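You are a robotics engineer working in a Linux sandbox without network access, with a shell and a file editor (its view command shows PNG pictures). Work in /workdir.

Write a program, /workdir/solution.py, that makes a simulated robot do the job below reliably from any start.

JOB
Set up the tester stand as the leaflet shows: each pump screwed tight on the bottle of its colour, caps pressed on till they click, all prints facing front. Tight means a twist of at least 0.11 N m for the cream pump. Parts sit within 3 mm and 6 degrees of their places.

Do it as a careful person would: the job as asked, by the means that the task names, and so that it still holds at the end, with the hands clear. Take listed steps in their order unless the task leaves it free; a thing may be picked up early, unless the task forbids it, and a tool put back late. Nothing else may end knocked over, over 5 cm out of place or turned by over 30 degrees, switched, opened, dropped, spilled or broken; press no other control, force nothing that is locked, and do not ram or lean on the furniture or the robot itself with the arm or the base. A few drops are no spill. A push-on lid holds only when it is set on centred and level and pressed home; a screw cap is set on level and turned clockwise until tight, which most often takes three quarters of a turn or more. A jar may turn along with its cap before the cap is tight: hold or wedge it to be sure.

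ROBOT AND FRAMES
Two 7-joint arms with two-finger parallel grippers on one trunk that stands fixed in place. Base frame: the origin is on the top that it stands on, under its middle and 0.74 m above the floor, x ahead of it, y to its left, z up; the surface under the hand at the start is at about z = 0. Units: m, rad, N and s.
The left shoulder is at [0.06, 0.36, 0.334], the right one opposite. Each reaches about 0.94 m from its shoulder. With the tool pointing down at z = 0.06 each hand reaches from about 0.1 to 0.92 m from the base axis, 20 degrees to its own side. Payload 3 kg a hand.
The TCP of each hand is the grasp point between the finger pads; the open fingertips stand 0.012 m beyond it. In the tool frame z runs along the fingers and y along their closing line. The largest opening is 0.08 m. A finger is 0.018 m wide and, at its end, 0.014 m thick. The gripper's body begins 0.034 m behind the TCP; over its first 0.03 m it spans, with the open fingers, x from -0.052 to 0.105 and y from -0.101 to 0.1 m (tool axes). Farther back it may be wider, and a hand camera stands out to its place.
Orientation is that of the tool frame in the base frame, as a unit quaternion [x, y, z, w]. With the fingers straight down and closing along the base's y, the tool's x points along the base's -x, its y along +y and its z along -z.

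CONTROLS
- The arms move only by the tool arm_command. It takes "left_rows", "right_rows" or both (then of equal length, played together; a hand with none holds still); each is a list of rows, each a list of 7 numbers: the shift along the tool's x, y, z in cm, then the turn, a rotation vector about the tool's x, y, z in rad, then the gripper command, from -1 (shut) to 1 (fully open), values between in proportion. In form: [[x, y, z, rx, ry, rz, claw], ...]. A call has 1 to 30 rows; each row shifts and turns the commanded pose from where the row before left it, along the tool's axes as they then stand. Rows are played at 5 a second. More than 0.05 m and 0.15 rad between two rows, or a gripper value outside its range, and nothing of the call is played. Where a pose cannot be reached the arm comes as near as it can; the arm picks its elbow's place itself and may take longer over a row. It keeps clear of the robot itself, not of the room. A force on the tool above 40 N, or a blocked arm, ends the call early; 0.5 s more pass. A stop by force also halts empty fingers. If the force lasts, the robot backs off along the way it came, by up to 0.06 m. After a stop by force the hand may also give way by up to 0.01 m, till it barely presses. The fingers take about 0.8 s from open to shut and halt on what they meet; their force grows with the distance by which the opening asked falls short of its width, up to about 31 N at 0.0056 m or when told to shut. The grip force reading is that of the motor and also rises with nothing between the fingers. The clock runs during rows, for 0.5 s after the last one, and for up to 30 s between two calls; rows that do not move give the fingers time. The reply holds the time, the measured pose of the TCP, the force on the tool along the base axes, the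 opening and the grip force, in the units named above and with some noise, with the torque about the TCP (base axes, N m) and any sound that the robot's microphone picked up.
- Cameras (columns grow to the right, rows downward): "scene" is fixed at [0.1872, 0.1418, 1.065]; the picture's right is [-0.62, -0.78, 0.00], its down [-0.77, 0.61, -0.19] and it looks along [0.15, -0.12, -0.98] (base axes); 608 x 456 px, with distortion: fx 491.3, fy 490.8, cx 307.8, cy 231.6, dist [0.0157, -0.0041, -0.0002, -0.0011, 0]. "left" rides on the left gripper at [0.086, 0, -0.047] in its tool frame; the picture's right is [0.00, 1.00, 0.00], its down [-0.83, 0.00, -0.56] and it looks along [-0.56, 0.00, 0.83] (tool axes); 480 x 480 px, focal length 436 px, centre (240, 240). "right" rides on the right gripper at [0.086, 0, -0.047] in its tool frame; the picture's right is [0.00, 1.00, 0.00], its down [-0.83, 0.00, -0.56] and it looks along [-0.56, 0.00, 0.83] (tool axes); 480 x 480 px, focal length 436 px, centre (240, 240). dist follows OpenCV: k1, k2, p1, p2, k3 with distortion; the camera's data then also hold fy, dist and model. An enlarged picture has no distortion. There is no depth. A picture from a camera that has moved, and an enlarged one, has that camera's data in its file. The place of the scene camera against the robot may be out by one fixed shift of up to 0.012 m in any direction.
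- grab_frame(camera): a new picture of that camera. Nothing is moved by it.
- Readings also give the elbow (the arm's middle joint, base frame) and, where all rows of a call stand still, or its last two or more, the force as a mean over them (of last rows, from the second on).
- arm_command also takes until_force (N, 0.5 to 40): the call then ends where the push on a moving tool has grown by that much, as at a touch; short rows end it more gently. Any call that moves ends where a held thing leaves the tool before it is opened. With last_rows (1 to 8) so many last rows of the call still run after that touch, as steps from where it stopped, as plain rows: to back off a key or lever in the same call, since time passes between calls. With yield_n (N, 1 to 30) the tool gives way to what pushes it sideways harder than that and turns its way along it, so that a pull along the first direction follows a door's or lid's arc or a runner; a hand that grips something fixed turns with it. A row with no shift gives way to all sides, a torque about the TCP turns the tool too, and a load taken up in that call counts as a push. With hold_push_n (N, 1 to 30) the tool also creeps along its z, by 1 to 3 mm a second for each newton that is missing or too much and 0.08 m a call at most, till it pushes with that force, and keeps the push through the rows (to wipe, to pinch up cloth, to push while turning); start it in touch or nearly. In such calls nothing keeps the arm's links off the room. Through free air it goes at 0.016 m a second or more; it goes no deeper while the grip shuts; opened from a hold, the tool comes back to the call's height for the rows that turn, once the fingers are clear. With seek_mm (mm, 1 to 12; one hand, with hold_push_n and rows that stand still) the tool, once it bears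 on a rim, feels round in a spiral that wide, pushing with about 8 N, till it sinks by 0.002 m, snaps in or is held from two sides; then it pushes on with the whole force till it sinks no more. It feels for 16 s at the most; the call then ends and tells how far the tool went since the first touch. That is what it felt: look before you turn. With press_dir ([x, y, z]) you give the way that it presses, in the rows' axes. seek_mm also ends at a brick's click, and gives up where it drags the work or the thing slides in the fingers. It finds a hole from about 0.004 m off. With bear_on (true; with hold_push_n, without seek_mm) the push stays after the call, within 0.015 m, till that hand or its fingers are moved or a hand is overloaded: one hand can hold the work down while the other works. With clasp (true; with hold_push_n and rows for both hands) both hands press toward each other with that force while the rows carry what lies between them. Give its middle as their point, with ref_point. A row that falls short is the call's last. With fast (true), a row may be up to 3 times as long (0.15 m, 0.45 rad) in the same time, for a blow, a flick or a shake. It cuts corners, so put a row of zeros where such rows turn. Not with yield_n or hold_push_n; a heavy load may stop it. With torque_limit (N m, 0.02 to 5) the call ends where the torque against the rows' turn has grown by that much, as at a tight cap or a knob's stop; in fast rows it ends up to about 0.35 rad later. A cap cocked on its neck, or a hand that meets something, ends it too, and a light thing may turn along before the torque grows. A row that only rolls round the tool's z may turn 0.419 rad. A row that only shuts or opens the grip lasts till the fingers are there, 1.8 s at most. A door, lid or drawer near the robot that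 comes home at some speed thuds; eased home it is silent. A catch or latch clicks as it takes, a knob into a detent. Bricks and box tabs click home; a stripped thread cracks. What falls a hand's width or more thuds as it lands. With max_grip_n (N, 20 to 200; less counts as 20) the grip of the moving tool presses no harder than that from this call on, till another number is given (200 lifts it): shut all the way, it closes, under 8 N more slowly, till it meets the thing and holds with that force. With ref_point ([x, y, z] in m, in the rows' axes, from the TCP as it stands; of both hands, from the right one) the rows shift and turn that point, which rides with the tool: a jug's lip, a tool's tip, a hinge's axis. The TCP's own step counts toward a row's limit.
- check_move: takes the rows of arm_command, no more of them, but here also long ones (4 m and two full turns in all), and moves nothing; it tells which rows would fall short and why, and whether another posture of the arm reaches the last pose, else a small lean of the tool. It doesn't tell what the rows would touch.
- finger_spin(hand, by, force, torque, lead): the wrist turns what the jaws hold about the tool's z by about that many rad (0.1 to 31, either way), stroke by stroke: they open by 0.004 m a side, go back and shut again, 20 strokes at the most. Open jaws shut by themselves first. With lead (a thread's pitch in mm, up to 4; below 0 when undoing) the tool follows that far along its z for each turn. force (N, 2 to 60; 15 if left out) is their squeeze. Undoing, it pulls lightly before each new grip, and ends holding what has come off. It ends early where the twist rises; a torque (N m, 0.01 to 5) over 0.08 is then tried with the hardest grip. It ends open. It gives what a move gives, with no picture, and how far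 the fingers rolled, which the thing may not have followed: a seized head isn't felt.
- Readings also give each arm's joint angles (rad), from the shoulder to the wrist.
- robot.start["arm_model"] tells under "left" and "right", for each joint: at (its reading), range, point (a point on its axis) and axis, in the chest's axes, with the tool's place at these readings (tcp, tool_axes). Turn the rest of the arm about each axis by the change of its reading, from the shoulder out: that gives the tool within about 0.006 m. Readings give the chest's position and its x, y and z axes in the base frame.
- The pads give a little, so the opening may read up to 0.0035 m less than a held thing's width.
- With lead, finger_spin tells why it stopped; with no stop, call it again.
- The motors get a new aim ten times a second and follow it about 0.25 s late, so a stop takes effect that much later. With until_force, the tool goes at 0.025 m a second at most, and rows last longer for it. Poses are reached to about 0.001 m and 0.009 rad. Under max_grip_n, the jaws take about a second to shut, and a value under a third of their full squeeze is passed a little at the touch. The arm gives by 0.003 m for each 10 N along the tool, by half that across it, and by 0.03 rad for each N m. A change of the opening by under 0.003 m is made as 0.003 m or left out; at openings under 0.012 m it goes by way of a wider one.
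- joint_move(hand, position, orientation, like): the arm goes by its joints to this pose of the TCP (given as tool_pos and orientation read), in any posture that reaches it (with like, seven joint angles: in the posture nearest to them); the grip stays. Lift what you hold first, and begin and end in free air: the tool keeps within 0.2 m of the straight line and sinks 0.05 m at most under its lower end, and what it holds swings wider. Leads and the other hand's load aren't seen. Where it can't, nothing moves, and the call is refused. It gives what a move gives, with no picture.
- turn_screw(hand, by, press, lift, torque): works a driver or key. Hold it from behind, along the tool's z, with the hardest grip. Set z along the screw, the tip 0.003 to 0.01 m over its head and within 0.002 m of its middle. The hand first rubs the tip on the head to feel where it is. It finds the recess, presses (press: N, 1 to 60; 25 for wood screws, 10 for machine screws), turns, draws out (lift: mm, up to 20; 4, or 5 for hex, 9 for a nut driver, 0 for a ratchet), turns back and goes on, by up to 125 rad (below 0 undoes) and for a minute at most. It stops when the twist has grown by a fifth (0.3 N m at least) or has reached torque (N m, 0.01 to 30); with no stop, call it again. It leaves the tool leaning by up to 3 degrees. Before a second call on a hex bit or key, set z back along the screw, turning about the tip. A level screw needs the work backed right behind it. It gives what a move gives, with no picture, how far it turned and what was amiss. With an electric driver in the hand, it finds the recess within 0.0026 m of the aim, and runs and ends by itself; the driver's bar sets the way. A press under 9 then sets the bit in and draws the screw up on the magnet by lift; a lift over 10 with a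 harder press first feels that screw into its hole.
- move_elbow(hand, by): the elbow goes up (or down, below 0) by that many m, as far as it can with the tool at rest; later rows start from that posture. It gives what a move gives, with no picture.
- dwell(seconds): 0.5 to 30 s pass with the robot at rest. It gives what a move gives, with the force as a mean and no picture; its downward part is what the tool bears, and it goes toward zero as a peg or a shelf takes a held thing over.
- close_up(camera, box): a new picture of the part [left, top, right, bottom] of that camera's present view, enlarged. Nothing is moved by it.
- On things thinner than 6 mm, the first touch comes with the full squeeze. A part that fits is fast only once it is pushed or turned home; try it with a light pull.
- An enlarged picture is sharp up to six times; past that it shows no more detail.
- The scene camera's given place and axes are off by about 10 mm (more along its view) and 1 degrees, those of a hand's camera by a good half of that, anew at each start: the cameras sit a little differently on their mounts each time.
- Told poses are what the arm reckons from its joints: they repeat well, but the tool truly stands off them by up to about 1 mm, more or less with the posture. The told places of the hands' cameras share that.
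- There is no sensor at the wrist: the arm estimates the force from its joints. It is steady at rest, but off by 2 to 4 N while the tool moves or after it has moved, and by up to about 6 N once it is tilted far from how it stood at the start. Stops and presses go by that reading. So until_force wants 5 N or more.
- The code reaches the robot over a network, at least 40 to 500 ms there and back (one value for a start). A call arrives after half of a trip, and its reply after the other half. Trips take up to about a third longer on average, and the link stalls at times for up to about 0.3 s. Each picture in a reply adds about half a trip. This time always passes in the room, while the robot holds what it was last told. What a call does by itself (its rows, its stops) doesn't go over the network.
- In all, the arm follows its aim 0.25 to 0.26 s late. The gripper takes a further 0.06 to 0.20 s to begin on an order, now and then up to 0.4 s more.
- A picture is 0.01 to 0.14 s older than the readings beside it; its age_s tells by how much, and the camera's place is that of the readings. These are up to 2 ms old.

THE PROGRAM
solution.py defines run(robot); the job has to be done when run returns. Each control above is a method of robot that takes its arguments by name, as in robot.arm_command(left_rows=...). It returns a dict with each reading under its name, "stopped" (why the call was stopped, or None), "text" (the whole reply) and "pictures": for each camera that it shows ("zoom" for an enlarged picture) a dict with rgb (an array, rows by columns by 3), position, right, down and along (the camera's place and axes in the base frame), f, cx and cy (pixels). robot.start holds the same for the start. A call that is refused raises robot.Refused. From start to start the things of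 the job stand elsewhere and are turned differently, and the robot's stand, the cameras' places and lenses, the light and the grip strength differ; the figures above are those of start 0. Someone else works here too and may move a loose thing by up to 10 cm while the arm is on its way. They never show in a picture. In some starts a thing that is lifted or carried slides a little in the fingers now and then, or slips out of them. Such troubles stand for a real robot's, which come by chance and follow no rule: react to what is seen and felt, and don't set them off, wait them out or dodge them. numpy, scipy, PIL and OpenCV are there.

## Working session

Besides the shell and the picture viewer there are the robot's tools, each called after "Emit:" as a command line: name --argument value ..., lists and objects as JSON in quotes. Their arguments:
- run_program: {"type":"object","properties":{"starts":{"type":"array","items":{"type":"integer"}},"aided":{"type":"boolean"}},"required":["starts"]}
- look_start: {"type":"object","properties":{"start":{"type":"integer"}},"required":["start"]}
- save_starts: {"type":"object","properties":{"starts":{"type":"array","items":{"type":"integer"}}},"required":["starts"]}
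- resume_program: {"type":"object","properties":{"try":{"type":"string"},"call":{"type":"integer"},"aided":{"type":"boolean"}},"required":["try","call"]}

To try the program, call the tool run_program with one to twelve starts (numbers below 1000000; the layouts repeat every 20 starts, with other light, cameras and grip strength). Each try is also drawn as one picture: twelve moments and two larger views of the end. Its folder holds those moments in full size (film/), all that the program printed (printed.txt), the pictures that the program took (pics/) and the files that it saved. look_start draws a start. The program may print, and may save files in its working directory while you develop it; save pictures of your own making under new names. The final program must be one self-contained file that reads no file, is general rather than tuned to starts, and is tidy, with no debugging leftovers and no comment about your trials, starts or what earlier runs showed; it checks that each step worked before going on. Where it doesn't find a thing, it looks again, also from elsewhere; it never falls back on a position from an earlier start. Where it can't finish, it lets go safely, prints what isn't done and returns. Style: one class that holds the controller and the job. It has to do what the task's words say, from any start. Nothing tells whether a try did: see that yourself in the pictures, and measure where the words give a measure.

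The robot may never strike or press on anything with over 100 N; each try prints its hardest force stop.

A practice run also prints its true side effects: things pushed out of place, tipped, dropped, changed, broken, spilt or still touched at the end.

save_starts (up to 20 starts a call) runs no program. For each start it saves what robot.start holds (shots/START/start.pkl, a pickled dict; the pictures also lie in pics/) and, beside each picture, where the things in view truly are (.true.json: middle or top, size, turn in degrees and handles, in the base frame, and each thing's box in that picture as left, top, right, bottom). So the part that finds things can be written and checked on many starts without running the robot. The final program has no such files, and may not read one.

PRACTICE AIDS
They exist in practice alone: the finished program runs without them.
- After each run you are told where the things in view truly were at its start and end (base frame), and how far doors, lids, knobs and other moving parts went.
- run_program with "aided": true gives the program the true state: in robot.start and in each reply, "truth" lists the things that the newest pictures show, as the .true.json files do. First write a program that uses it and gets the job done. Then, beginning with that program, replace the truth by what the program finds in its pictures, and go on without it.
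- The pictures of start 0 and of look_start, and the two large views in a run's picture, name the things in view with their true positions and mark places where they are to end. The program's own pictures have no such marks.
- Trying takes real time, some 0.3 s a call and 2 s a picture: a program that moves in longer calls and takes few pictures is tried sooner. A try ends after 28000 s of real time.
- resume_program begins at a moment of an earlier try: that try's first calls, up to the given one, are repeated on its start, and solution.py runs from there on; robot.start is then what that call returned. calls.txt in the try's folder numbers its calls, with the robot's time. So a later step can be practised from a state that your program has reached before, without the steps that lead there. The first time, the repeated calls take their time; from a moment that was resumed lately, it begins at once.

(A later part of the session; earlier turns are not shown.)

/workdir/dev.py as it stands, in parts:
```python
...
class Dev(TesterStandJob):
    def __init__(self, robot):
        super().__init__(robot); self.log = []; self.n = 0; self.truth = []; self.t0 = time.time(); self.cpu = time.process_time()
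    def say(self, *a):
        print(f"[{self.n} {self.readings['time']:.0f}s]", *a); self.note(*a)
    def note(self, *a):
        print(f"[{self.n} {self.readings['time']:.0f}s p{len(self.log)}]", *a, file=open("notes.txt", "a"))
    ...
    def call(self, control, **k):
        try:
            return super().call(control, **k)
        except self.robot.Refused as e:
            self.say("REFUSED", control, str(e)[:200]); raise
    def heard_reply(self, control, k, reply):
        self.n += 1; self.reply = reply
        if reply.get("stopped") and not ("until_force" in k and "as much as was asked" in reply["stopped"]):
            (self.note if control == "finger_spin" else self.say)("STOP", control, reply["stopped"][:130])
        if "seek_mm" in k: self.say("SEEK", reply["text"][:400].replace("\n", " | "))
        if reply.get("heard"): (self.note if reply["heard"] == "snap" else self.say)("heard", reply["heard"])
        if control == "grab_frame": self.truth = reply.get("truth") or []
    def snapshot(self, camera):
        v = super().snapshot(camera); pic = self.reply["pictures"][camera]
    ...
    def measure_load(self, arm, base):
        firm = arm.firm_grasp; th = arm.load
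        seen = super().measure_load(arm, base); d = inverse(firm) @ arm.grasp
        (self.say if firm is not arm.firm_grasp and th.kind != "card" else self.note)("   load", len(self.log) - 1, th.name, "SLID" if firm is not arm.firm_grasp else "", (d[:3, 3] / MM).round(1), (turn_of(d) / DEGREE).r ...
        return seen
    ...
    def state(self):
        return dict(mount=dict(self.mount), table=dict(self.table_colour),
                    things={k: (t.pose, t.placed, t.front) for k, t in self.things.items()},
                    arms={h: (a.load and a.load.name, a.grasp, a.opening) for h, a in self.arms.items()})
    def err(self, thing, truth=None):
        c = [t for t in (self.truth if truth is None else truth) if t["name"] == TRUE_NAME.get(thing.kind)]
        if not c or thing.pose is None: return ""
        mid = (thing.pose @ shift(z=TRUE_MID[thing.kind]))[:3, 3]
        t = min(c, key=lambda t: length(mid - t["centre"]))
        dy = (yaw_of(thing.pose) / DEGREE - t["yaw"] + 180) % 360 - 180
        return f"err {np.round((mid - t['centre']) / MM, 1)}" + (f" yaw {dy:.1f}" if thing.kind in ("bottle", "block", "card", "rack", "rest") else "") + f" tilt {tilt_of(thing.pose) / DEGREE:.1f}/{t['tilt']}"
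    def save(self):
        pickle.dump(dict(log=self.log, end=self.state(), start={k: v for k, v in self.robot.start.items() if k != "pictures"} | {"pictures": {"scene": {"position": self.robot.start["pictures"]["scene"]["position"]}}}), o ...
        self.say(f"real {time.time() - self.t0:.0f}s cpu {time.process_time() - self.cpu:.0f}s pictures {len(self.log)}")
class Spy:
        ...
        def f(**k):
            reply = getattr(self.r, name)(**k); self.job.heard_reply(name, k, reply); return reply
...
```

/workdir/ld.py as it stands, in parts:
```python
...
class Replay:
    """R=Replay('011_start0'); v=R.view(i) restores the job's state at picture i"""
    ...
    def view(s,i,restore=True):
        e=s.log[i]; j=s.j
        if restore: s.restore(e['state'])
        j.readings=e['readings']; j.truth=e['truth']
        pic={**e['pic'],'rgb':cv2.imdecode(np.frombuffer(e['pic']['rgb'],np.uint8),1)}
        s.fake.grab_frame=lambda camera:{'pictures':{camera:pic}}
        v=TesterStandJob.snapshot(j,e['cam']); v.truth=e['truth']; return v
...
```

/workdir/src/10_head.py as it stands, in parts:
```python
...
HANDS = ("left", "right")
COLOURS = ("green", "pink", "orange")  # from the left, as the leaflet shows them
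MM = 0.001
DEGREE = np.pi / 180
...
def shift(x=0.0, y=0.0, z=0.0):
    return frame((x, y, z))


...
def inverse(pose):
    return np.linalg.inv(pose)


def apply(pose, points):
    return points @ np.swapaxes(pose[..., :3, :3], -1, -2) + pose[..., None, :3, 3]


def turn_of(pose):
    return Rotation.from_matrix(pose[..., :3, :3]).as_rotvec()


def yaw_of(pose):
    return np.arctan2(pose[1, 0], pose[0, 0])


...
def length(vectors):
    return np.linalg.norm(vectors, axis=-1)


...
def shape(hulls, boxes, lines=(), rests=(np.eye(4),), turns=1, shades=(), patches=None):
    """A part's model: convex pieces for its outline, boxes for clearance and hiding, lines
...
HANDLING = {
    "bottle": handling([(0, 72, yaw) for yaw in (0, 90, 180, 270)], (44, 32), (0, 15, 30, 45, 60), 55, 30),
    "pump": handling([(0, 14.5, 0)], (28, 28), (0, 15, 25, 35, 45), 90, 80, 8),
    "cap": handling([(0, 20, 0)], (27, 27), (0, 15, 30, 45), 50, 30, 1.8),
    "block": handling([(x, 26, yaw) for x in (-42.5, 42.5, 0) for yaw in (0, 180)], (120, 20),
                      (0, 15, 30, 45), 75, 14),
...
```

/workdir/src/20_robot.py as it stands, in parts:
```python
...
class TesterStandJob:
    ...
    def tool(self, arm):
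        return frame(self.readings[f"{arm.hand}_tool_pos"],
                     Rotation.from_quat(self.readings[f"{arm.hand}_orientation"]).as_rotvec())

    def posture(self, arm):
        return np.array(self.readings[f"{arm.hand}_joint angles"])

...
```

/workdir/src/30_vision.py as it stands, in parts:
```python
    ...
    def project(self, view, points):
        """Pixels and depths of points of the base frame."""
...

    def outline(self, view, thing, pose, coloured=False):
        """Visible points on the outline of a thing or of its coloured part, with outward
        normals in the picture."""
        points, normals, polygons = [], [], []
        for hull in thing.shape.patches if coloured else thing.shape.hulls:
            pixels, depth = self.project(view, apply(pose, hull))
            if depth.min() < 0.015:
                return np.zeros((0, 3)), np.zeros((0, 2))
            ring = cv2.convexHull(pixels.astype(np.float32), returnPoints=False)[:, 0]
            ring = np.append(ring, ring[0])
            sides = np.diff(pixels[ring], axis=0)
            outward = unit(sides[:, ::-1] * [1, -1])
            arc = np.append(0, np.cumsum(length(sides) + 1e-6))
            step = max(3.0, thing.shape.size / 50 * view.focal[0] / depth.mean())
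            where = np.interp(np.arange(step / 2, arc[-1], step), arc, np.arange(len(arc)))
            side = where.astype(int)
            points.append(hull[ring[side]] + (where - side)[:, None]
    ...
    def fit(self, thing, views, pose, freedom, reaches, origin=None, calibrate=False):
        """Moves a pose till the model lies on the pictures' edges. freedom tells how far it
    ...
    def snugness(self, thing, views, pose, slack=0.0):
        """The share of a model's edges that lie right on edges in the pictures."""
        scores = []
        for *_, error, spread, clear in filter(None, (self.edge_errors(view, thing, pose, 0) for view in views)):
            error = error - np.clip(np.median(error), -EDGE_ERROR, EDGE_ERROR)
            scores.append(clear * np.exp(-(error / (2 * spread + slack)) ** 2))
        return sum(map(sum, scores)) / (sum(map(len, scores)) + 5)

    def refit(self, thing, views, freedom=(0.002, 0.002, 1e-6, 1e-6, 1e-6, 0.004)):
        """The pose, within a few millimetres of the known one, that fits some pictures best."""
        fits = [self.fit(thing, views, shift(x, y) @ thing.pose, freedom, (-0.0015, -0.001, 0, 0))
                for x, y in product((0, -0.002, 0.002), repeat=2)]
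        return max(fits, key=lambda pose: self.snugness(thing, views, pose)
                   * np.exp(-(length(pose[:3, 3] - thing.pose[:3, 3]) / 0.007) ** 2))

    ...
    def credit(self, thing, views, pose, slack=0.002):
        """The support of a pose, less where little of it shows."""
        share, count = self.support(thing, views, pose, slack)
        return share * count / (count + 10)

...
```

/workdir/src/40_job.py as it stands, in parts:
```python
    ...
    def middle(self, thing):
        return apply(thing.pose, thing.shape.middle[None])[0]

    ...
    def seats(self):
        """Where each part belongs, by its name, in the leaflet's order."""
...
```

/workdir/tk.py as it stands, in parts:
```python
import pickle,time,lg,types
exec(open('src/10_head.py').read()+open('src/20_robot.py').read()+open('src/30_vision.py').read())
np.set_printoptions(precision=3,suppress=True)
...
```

View /workdir/pics/a.png

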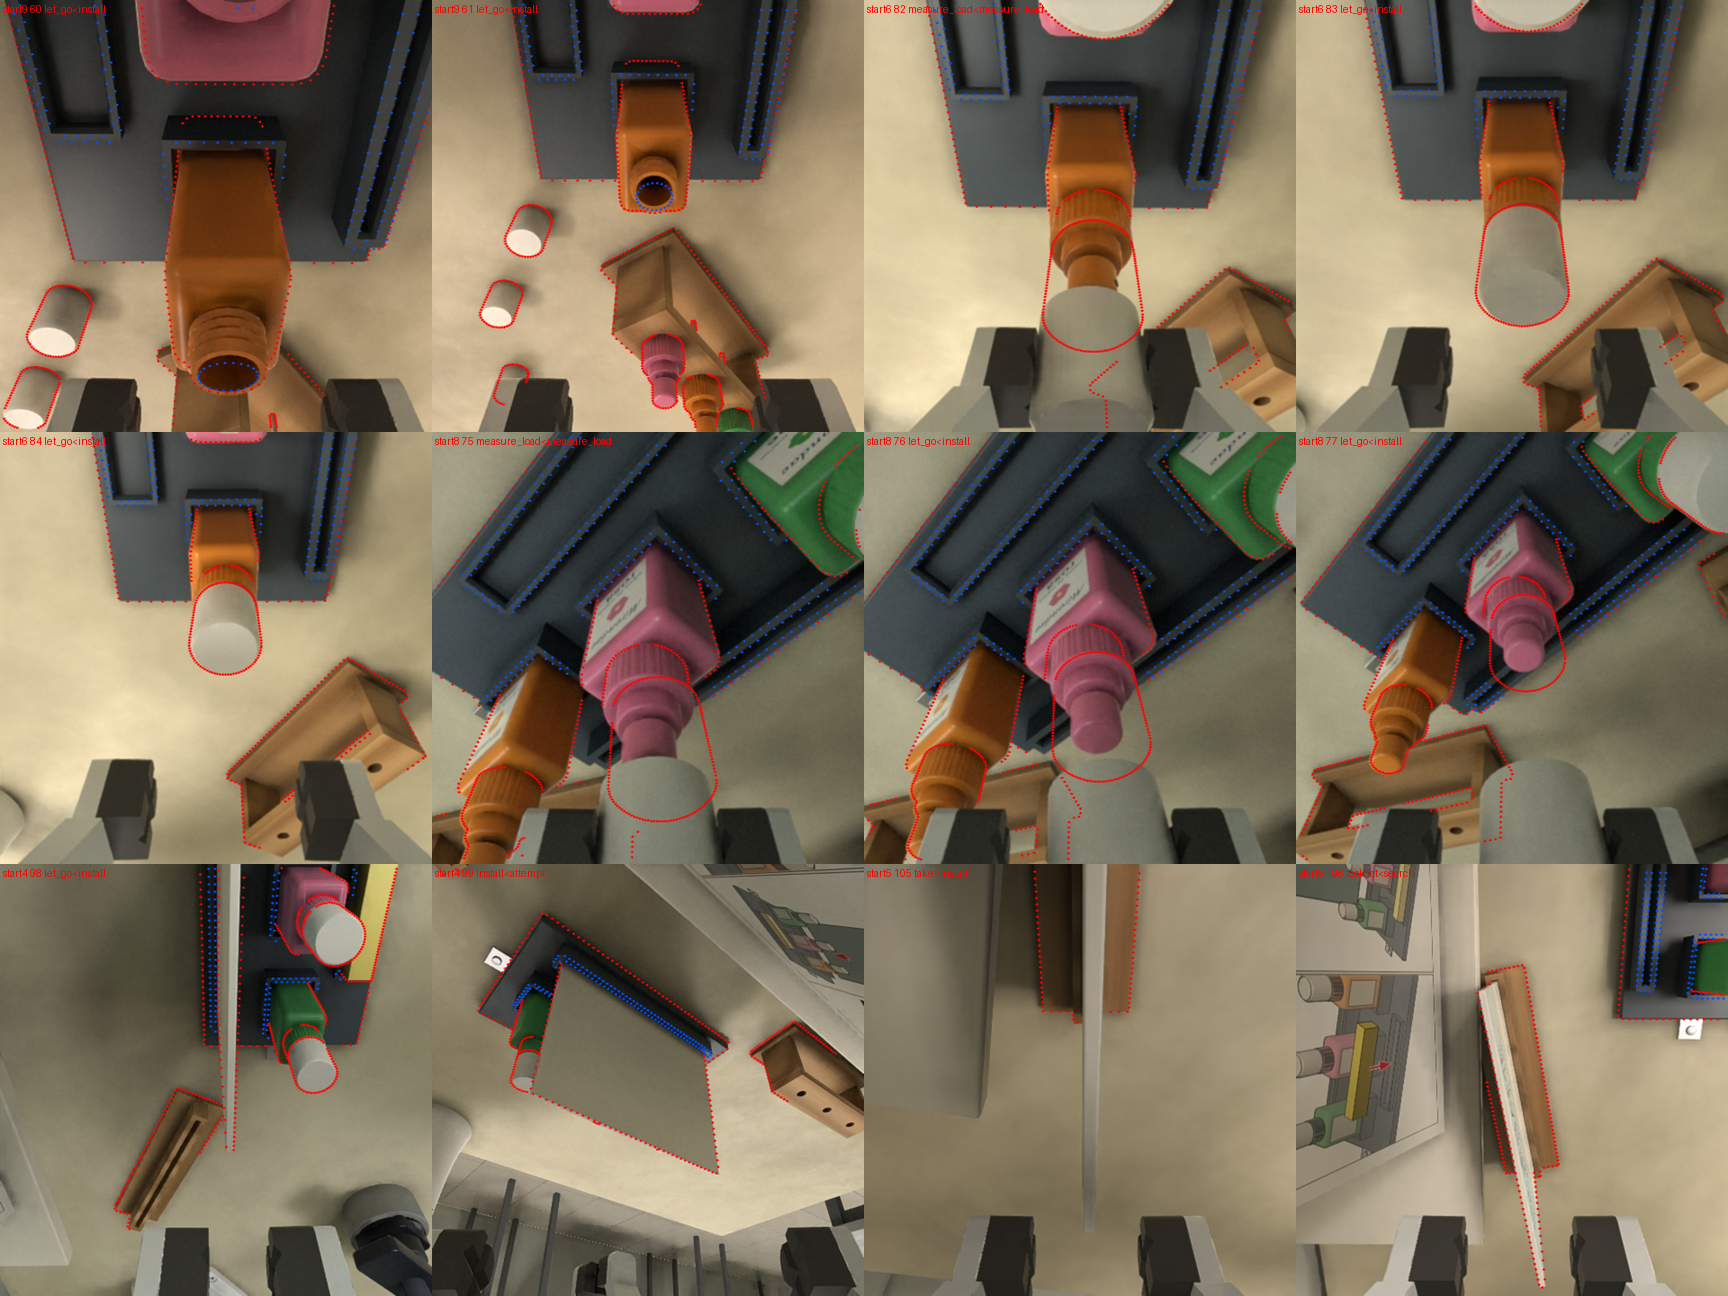

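```bash
cd /workdir && python - <<'EOF'
p='dev.py'; s=open(p).read()
s=s.replace('''        self.n += 1; self.reply = reply
''','''        self.n += 1; self.reply = reply
        hand = k.get("hand") or next((h for h in HANDS if f"{h}_rows" in k), None)
        if hand and "time" in reply:
            by = "<".join(f.name for f in traceback.extract_stack()[::-1] if f.name not in ("heard_reply", "f", "call", "play"))[:45]
            self.calls.append(dict(n=self.n, control=control, hand=hand, by=by, k=k, before=self.posture(self.arms[hand]), p=len(self.log), reply={a: b for a, b in reply.items() if a not in ("pictures", "truth", "text")}))
            print(self.n, f"{reply['time']:.0f}s p{len(self.log)}", hand[0], control[:5], by, reply[f"{hand}_tool_pos"], "F", reply[f"{hand}_contact_force"], "w", reply[f"{hand}_gripper_width"], (reply["stopped"] or "")[:90], reply.get("heard") or "", file=open("moves.txt", "a"))
''')
s=s.replace("self.log = []; self.n = 0;","self.log = []; self.calls = []; self.n = 0;")
s=s.replace('''            self.say("REFUSED", control, str(e)[:200]); raise''','''            self.calls.append(dict(n=self.n, control=control, hand=k.get("hand"), by="REFUSED", k=k, before=self.posture(self.arms[k.get("hand", "left")]), p=len(self.log), state=self.state(), reply={a: b for a, b in self.readings.items() if a not in ("pictures", "truth", "text", "arm_model")}))
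            self.note("REFUSED", control, str(e)[:200]); raise''')
s=s.replace("pickle.dump(dict(log=self.log,","pickle.dump(dict(log=self.log, calls=self.calls,")
s=s.replace('''        if "seek_mm" in k: self.say("SEEK", reply["text"][:400].replace("\\n", " | "))\n''','''        if "seek_mm" in k: self.note("SEEK", reply["stopped"], {a: b for a, b in reply.items() if not a.startswith(("left", "right", "chest")) and a not in ("pictures", "truth", "text", "stopped")})\n''')
s=s.replace('''(self.note if control == "finger_spin" else self.say)''','''(self.note if control == "finger_spin" or "seek_mm" in k else self.say)''')
s=s.replace('''(self.say if firm is not arm.firm_grasp and th.kind != "card" else self.note)("   load"''','''self.note("   load"''')
open(p,'w').write(s)

p='src/30_vision.py'; s=open(p).read()
s=s.replace('''            pixels, depth = self.project(view, apply(pose, hull))
            if depth.min() < 0.015:
                return np.zeros((0, 3)), np.zeros((0, 2))
''','''            hull = self.in_front(view, pose, hull)
            if len(hull) < 4:
                return np.zeros((0, 3)), np.zeros((0, 2))
            pixels, depth = self.project(view, apply(pose, hull))
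''')
s=s.replace('''    def outline(self, view,''','''    def in_front(self, view, pose, hull):
        """The part of a convex piece that lies before the camera."""
        ahead = self.project(view, apply(pose, hull))[1][:, None] - 0.025
        front = ahead[:, 0] > 0
        part = ahead[front, None] / (ahead[front, None] - ahead[~front])
        cuts = hull[front, None] + part * (hull[~front] - hull[front, None])
        return np.vstack([hull[front], cuts.reshape(-1, 3)])

    def outline(self, view,''')
open(p,'w').write(s)
EOF
grep -n "arc = np.append" -A3 src/30_vision.py
cat > t13.py <<'EOF'
# seat checks on the logged let_go pictures, and card confirms
from ld import *
for run in sys.argv[1:]:
    R=Replay(run); j=R.j; out=[]
    for i,e in enumerate(R.log[:-1]):
        if e['by'].startswith('let_go') and R.log[i+1]['by'].startswith('let_go') and 'reloc' not in e['by']:
            views=[R.view(i),R.view(i+1)]
            if e['by'].endswith('tighten'):
                name=min((f'{c} pump' for c in COLOURS),key=lambda n:length((j.things[n].pose-j.tool(j.arms[e['cam']]))[:2,3])); up=0
            else: name=[l for k in (i-2,i-1) for l,g,o in R.log[k]['state']['arms'].values() if l][-1]; up=HANDLING[j.things[name].kind].rests_at
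            th=j.things[name]; seat=j.seats()[name]@shift(z=up); th.pose=seat
            p=j.refit(th,views,(.002,.002,1e-6,1e-6,1e-6,.03)); d=inverse(seat)@p
            q=j.fit(th,views,p,(.002,.002,.002,.02,.02,.03),(-.002,-.001,0,0)); d2=inverse(seat)@q; mid=apply(d2,th.shape.middle[None])[0]-th.shape.middle
            th.pose=seat
            print(run[4:],i,name,'level',(d[:2,3]/MM).round(1),f'{yaw_of(d)/DEGREE:.1f} sn {j.snugness(th,views,p,.0003):.2f} cr {j.credit(th,views,p):.2f}','| free',(mid/MM).round(1),(turn_of(d2)/DEGREE).round(1),f'{j.snugness(th,views,q,.0003):.2f}','| seat-truth',j.err(th,views[1].truth)[3:])
EOF
python t13.py 016_start4 016_start6 016_start8 016_start9 016_start3 | sed 's/  */ /g'
```

```text
162:            arc = np.append(0, np.cumsum(length(sides) + 1e-6))
163-            step = max(3.0, thing.shape.size / 50 * view.focal[0] / depth.mean())
164-            where = np.interp(np.arange(step / 2, arc[-1], step), arc, np.arange(len(arc)))
165-            side = where.astype(int)
start4 24 green bottle level [-0. -0.] 0.5 sn 0.93 cr 0.91 | free [-0. -0.2 -0.2] [-0.6 0. 0.8] 0.93 | seat-truth [-0.1 0. -0.5] yaw 0.2 tilt 0.0/0
start4 31 pink bottle level [0. 0.1] 0.1 sn 0.91 cr 0.89 | free [ 0. 0.3 -0.2] [0.7 0.1 0. ] 0.92 | seat-truth [ 0.2 1.1 -0.5] yaw 0.2 tilt 0.0/0
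start4 37 orange bottle level [ 0.4 -0.3] 0.1 sn 0.94 cr 0.91 | free [ 0.2 -0.3 -0.3] [-0.1 -0.1 0.2] 0.93 | seat-truth [ 0.5 1.2 -0.5] yaw 0.2 tilt 0.0/0
start4 43 green pump level [0.1 0.7] -2.0 sn 0.90 cr 0.60 | free [0.4 0.8 0.4] [-0.4 1.2 -3.4] 0.93 | seat-truth [-0.1 0. 0. ] tilt 0.0/0
start4 46 green pump level [-0. 0.2] 2.6 sn 0.87 cr 0.48 | free [ 0. -0.1 0.3] [1.1 0. 3. ] 0.88 | seat-truth [-0.1 0. 0. ] tilt 0.0/0
start4 52 pink pump level [ 0.3 -0.5] 1.4 sn 0.88 cr 0.60 | free [ 0.4 -0.4 -0.3] [ 1. -0.9 2.5] 0.89 | seat-truth [0.2 1.1 0. ] tilt 0.0/0
start4 55 pink pump level [0.7 0.5] 1.2 sn 0.86 cr 0.55 | free [ 0.3 -0.6 1.1] [ 2. -0.6 1.7] 0.91 | seat-truth [-0.8 1.1 0. ] tilt 0.0/0
start4 61 orange pump level [ 0.3 -0.8] -1.0 sn 0.90 cr 0.60 | free [ 0.5 -0.6 -0.5] [ 0.5 -0.6 -0.6] 0.91 | seat-truth [0.5 1.2 0. ] tilt 0.0/0
start4 64 orange pump level [0.2 0.1] -0.6 sn 0.90 cr 0.55 | free [-0.2 -0.5 0.7] [ 1. -0.7 -1.8] 0.91 | seat-truth [0.5 1.2 0. ] tilt 0.0/0
start4 70 cap 1 level [-0.3 -0. ] 0.1 sn 0.96 cr 0.73 | free [-0.3 -0.2 -0.2] [ 1.2 -0.2 0.3] 0.96 | seat-truth [-0.1 0. 0.3] tilt 0.0/0
start4 76 cap 2 level [0.4 0.3] 1.5 sn 0.95 cr 0.70 | free [ 0.4 0.1 -0.2] [ 1.3 -0. 1.6] 0.96 | seat-truth [-0.8 0.1 0.3] tilt 0.0/0
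start4 82 cap 3 level [-0.2 -0.7] 0.5 sn 0.94 cr 0.66 | free [ 0. -1.3 0.2] [1.6 0.5 0.8] 0.95 | seat-truth [0.5 1.2 0.3] tilt 0.0/0
start4 88 block level [ 0.9 -1.2] -0.0 sn 0.93 cr 0.87 | free [ 0.9 -1. -0. ] [ 0.4 -0.5 -0.2] 0.94 | seat-truth [0.1 0.8 0. ] yaw 0.2 tilt 0.0/0
start4 97 card level [0.1 0.7] 0.1 sn 0.61 cr 0.49 | free [-0.9 -0.5 -4.5] [ 0.7 -0.3 0.3] 0.54 | seat-truth [1.5 1.6 0. ] yaw 0.2 tilt 0.0/1
start4 106 card level [0.8 4.2] 0.4 sn 0.64 cr 0.62 | free [ 6.3 3.9 -5.5] [-0.4 -1.9 0.5] 0.71 | seat-truth [-2.5 -1.4 0. ] yaw 0.2 tilt 0.0/2
start4 117 card level [0.4 2.1] -0.1 sn 0.71 cr 0.39 | free [ 0.6 1.7 -0.4] [0.2 0.3 0.3] 0.65 | seat-truth [-1.5 -2.4 0. ] yaw 0.2 tilt 0.0/2
start4 128 card level [-0.4 -1.5] -0.3 sn 0.50 cr 0.46 | free [-0.4 -1.2 1.8] [ 0.2 -0.2 -0.4] 0.52 | seat-truth [2.5 3.6 0. ] yaw 0.2 tilt 0.0/2
start6 25 green bottle level [-0.7 -1.8] 0.5 sn 0.92 cr 0.92 | free [-0.6 -1.5 -0.7] [-0.5 -0.1 -0.1] 0.92 | seat-truth [-0.2 -0.9 -0.5] yaw -0.0 tilt 0.0/0
start6 32 pink bottle level [-0.7 -0.1] 0.2 sn 0.92 cr 0.89 | free [-0.6 -0.1 -0.4] [ 0.3 -0.2 0.4] 0.92 | seat-truth [-0.2 -0.9 -0.5] yaw -0.0 tilt 0.0/0
start6 38 orange bottle level [0.4 1.1] 0.5 sn 0.94 cr 0.90 | free [ 0.1 1.1 -0.4] [0. 0.1 0.5] 0.94 | seat-truth [-0.3 -0.9 -0.5] yaw -0.0 tilt 0.0/0
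start6 44 green pump level [0.4 0.5] 0.1 sn 0.88 cr 0.60 | free [ 0.4 0.5 -0.1] [-0.2 1. 0.2] 0.89 | seat-truth [ 0.8 -0.9 -0. ] tilt 0.0/0
start6 47 green pump level [0.6 0.3] 0.7 sn 0.86 cr 0.55 | free [0.7 0.2 0.1] [0.4 0.9 0.7] 0.87 | seat-truth [-0.2 -0.9 -0. ] tilt 0.0/0
start6 53 pink pump level [ 0.6 -0.3] -1.2 sn 0.81 cr 0.60 | free [ 0.3 -0.2 -0.7] [ 0.4 1.4 -1. ] 0.85 | seat-truth [-0.2 -0.9 -0. ] tilt 0.0/0
start6 56 pink pump level [ 0.5 -0.2] -0.4 sn 0.83 cr 0.54 | free [ 0.2 0. -0.6] [ 1.2 1.1 -0.6] 0.85 | seat-truth [-0.2 -0.9 -0. ] tilt 0.0/0
start6 62 orange pump level [ 0.3 -0.4] 0.0 sn 0.88 cr 0.60 | free [ 0.1 -0.3 -0.6] [0.9 0.7 0.6] 0.90 | seat-truth [-0.3 -0.9 -0. ] tilt 0.0/0
start6 65 orange pump level [ 0.2 -0.5] -0.8 sn 0.84 cr 0.55 | free [ 0.8 -1.2 0.7] [ 1.8 1.3 -2.1] 0.89 | seat-truth [-0.3 -0.9 -0. ] tilt 0.0/0
start6 71 cap 1 level [0.5 0.3] -1.3 sn 0.93 cr 0.70 | free [0. 0. 0.3] [ 0.8 -1.1 -1.9] 0.94 | seat-truth [-0.2 0.1 0.3] tilt 0.0/0
start6 77 cap 2 level [-0.4 0.2] 0.7 sn 0.91 cr 0.71 | free [-1.2 0.1 0.7] [-0. -1.2 0.9] 0.92 | seat-truth [-0.2 -0.9 0.3] tilt 0.0/0
start6 83 cap 3 level [-0.2 0.2] 0.1 sn 0.81 cr 0.75 | free [-1.8 -0.2 1.6] [ 1. -1.8 -0.2] 0.81 | seat-truth [-0.3 -0.9 0.3] tilt 0.0/0
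start8 24 green bottle level [1.3 0.4] -0.3 sn 0.91 cr 0.82 | free [1.1 0.5 0.4] [ 0.1 -0. -0.1] 0.93 | seat-truth [-0.5 0.7 -0.5] yaw 0.1 tilt 0.0/0
start8 31 pink bottle level [ 0. -0.8] -0.1 sn 0.93 cr 0.86 | free [ 0. -0.8 0.1] [ 0. 0.1 -0.1] 0.93 | seat-truth [ 0.6 0.6 -0.5] yaw 0.1 tilt 0.0/0
start8 37 orange bottle level [ 0.3 -0.3] -0.2 sn 0.89 cr 0.90 | free [ 0.3 -0.3 0.1] [-0. 0.1 -0.2] 0.89 | seat-truth [-0.2 -0.4 -0.5] yaw 0.1 tilt 0.0/0
start8 43 green pump level [ 1.5 -0.5] -1.5 sn 0.86 cr 0.60 | free [ 1.5 -0.5 -0.2] [-0.1 1.1 -2.9] 0.89 | seat-truth [-0.5 0.7 -0. ] tilt 0.0/0
start8 46 green pump level [ 0.3 -0.3] 0.0 sn 0.87 cr 0.48 | free [ 0.2 -0.7 0.4] [ 0.8 -0.3 -0.1] 0.88 | seat-truth [-0.5 0.7 -0. ] tilt 0.0/0
start8 52 pink pump level [ 0.6 -0.7] -0.5 sn 0.91 cr 0.59 | free [ 0.5 -0.6 -0.4] [1. 0.9 0.6] 0.93 | seat-truth [-0.4 0.6 -0. ] tilt 0.0/0
start8 55 pink pump level [ 0.4 -0.3] -0.1 sn 0.86 cr 0.55 | free [ 0.3 -0.5 0.2] [ 1.4 -0.3 1.2] 0.88 | seat-truth [-0.4 0.6 -0. ] tilt 0.0/0
start8 61 orange pump level [-0.9 0. ] 0.7 sn 0.88 cr 0.60 | free [-1. -0.1 0.1] [ 1.1 -1.1 1.9] 0.89 | seat-truth [-0.2 -0.4 -0. ] tilt 0.0/0
start8 64 orange pump level [ 0.1 -0.1] 1.1 sn 0.86 cr 0.55 | free [-0.4 -0.9 1. ] [ 1.3 -1. 1.1] 0.87 | seat-truth [-0.2 0.6 -0. ] tilt 0.0/0
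start8 70 cap 1 level [ 0.3 -0.6] 0.7 sn 0.94 cr 0.69 | free [ 0.4 -0.5 -0.6] [ 1.4 -0.8 1. ] 0.95 | seat-truth [-0.5 0.7 0.3] tilt 0.0/0
start8 76 cap 2 level [-0.4 0.1] -0.2 sn 0.53 cr 0.03 | free [-0.1 0.5 -1.9] [1.3 2.5 0.6] 0.56 | seat-truth [ -1.4 -3.4 -79.7] tilt 0.0/3
start9 46 green bottle level [-0.3 -0.2] 0.1 sn 0.94 cr 0.83 | free [-0.3 -0.3 -0. ] [-0. 0. 0.] 0.94 | seat-truth [ 0.5 0.1 -0.5] yaw 0.1 tilt 0.0/0
start9 53 pink bottle level [-0.6 -0.4] -0.0 sn 0.92 cr 0.83 | free [-0.6 -0.3 0.1] [ 0.2 -0. -0. ] 0.93 | seat-truth [ 0.7 0.1 -0.5] yaw 0.1 tilt 0.0/0
start9 60 orange bottle level [-0.4 -0.2] 0.2 sn 0.90 cr 0.86 | free [-0.1 -0.2 -1.2] [-0. 0.4 0.3] 0.85 | seat-truth [-0.1 0. -0.5] yaw 0.1 tilt 0.0/0
start3 26 green bottle level [-0.8 -0.1] 0.1 sn 0.89 cr 0.88 | free [-0.8 -0.3 -0.6] [-0.7 0.1 0.8] 0.85 | seat-truth [-0.2 -0.2 -0.5] yaw 0.2 tilt 0.0/0
start3 33 pink bottle level [0.1 0.6] 0.3 sn 0.83 cr 0.89 | free [0. 2.4 0.8] [-0.3 0.2 0.5] 0.75 | seat-truth [ 0.1 -0.2 -0.5] yaw 0.2 tilt 0.0/0
start3 39 orange bottle level [-0.6 0.3] 0.4 sn 0.89 cr 0.87 | free [-0.6 0.6 0.1] [0.4 0.1 0.2] 0.89 | seat-truth [ 0.3 -0.2 -0.5] yaw 0.2 tilt 0.0/0
start3 45 green pump level [-0.8 0.4] 1.3 sn 0.88 cr 0.50 | free [-0.9 1.7 1.3] [-2. -0.1 1.8] 0.89 | seat-truth [-0.2 -0.2 0. ] tilt 0.0/0
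start3 48 green pump level [0.6 1.3] -0.3 sn 0.87 cr 0.55 | free [1.1 1. 0.6] [ 0.5 0.9 -0.5] 0.88 | seat-truth [-0.2 -0.2 0. ] tilt 0.0/0
start3 55 pink pump level [2.5 0.1] -1.9 sn 0.88 cr 0.56 | free [ 2.3 0.3 -0.5] [ 1.4 0.6 -3.4] 0.90 | seat-truth [0.1 0.8 0. ] tilt 0.0/0
start3 58 pink pump level [1.3 0.8] -2.1 sn 0.88 cr 0.54 | free [ 1.2 0.9 -0.2] [ 0.7 1. -3.2] 0.90 | seat-truth [ 0.1 -0.2 0. ] tilt 0.0/0
start3 64 orange pump level [ 2. -0.2] 1.1 sn 0.87 cr 0.60 | free [ 1.8 -0.1 -0.4] [0.9 0.8 1.9] 0.89 | seat-truth [ 0.3 -0.2 0. ] tilt 0.0/0
start3 67 orange pump level [1.1 0.1] 2.2 sn 0.89 cr 0.55 | free [ 1.2 -0. 0.1] [1. 1. 3.] 0.90 | seat-truth [ 0.3 -0.2 0. ] tilt 0.0/0
start3 74 cap 1 level [1.6 1.4] 0.3 sn 0.88 cr 0.66 | free [ 1.6 1.4 -0.3] [0.4 0.8 0.3] 0.89 | seat-truth [-0.2 -0.2 0.3] tilt 0.0/0
start3 84 cap 2 level [1.5 0.2] 0.6 sn 0.81 cr 0.63 | free [ 1.6 0.2 -0.2] [0.8 0.9 0.4] 0.82 | seat-truth [ 0.1 -0.2 0.3] tilt 0.0/0
start3 91 cap 3 level [ 1.7 -1. ] 0.2 sn 0.94 cr 0.64 | free [ 1.7 -0.8 -0.7] [ 1.4 0. -0. ] 0.96 | seat-truth [ 0.3 -0.2 0.3] tilt 0.0/0
start3 98 block level [ 0.7 -0. ] 0.2 sn 0.96 cr 0.94 | free [ 0.8 -0. 0.2] [-0.3 0.1 0.2] 0.96 | seat-truth [0.1 0.7 0. ] yaw 0.2 tilt 0.0/0
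start3 107 card level [-0.6 -2.3] -1.0 sn 0.59 cr 0.51 | free [-0.6 -1.6 1.9] [-0.2 -1.5 -1.1] 0.57 | seat-truth [ 1.1 -0. 0. ] yaw 0.2 tilt 0.0/1
```

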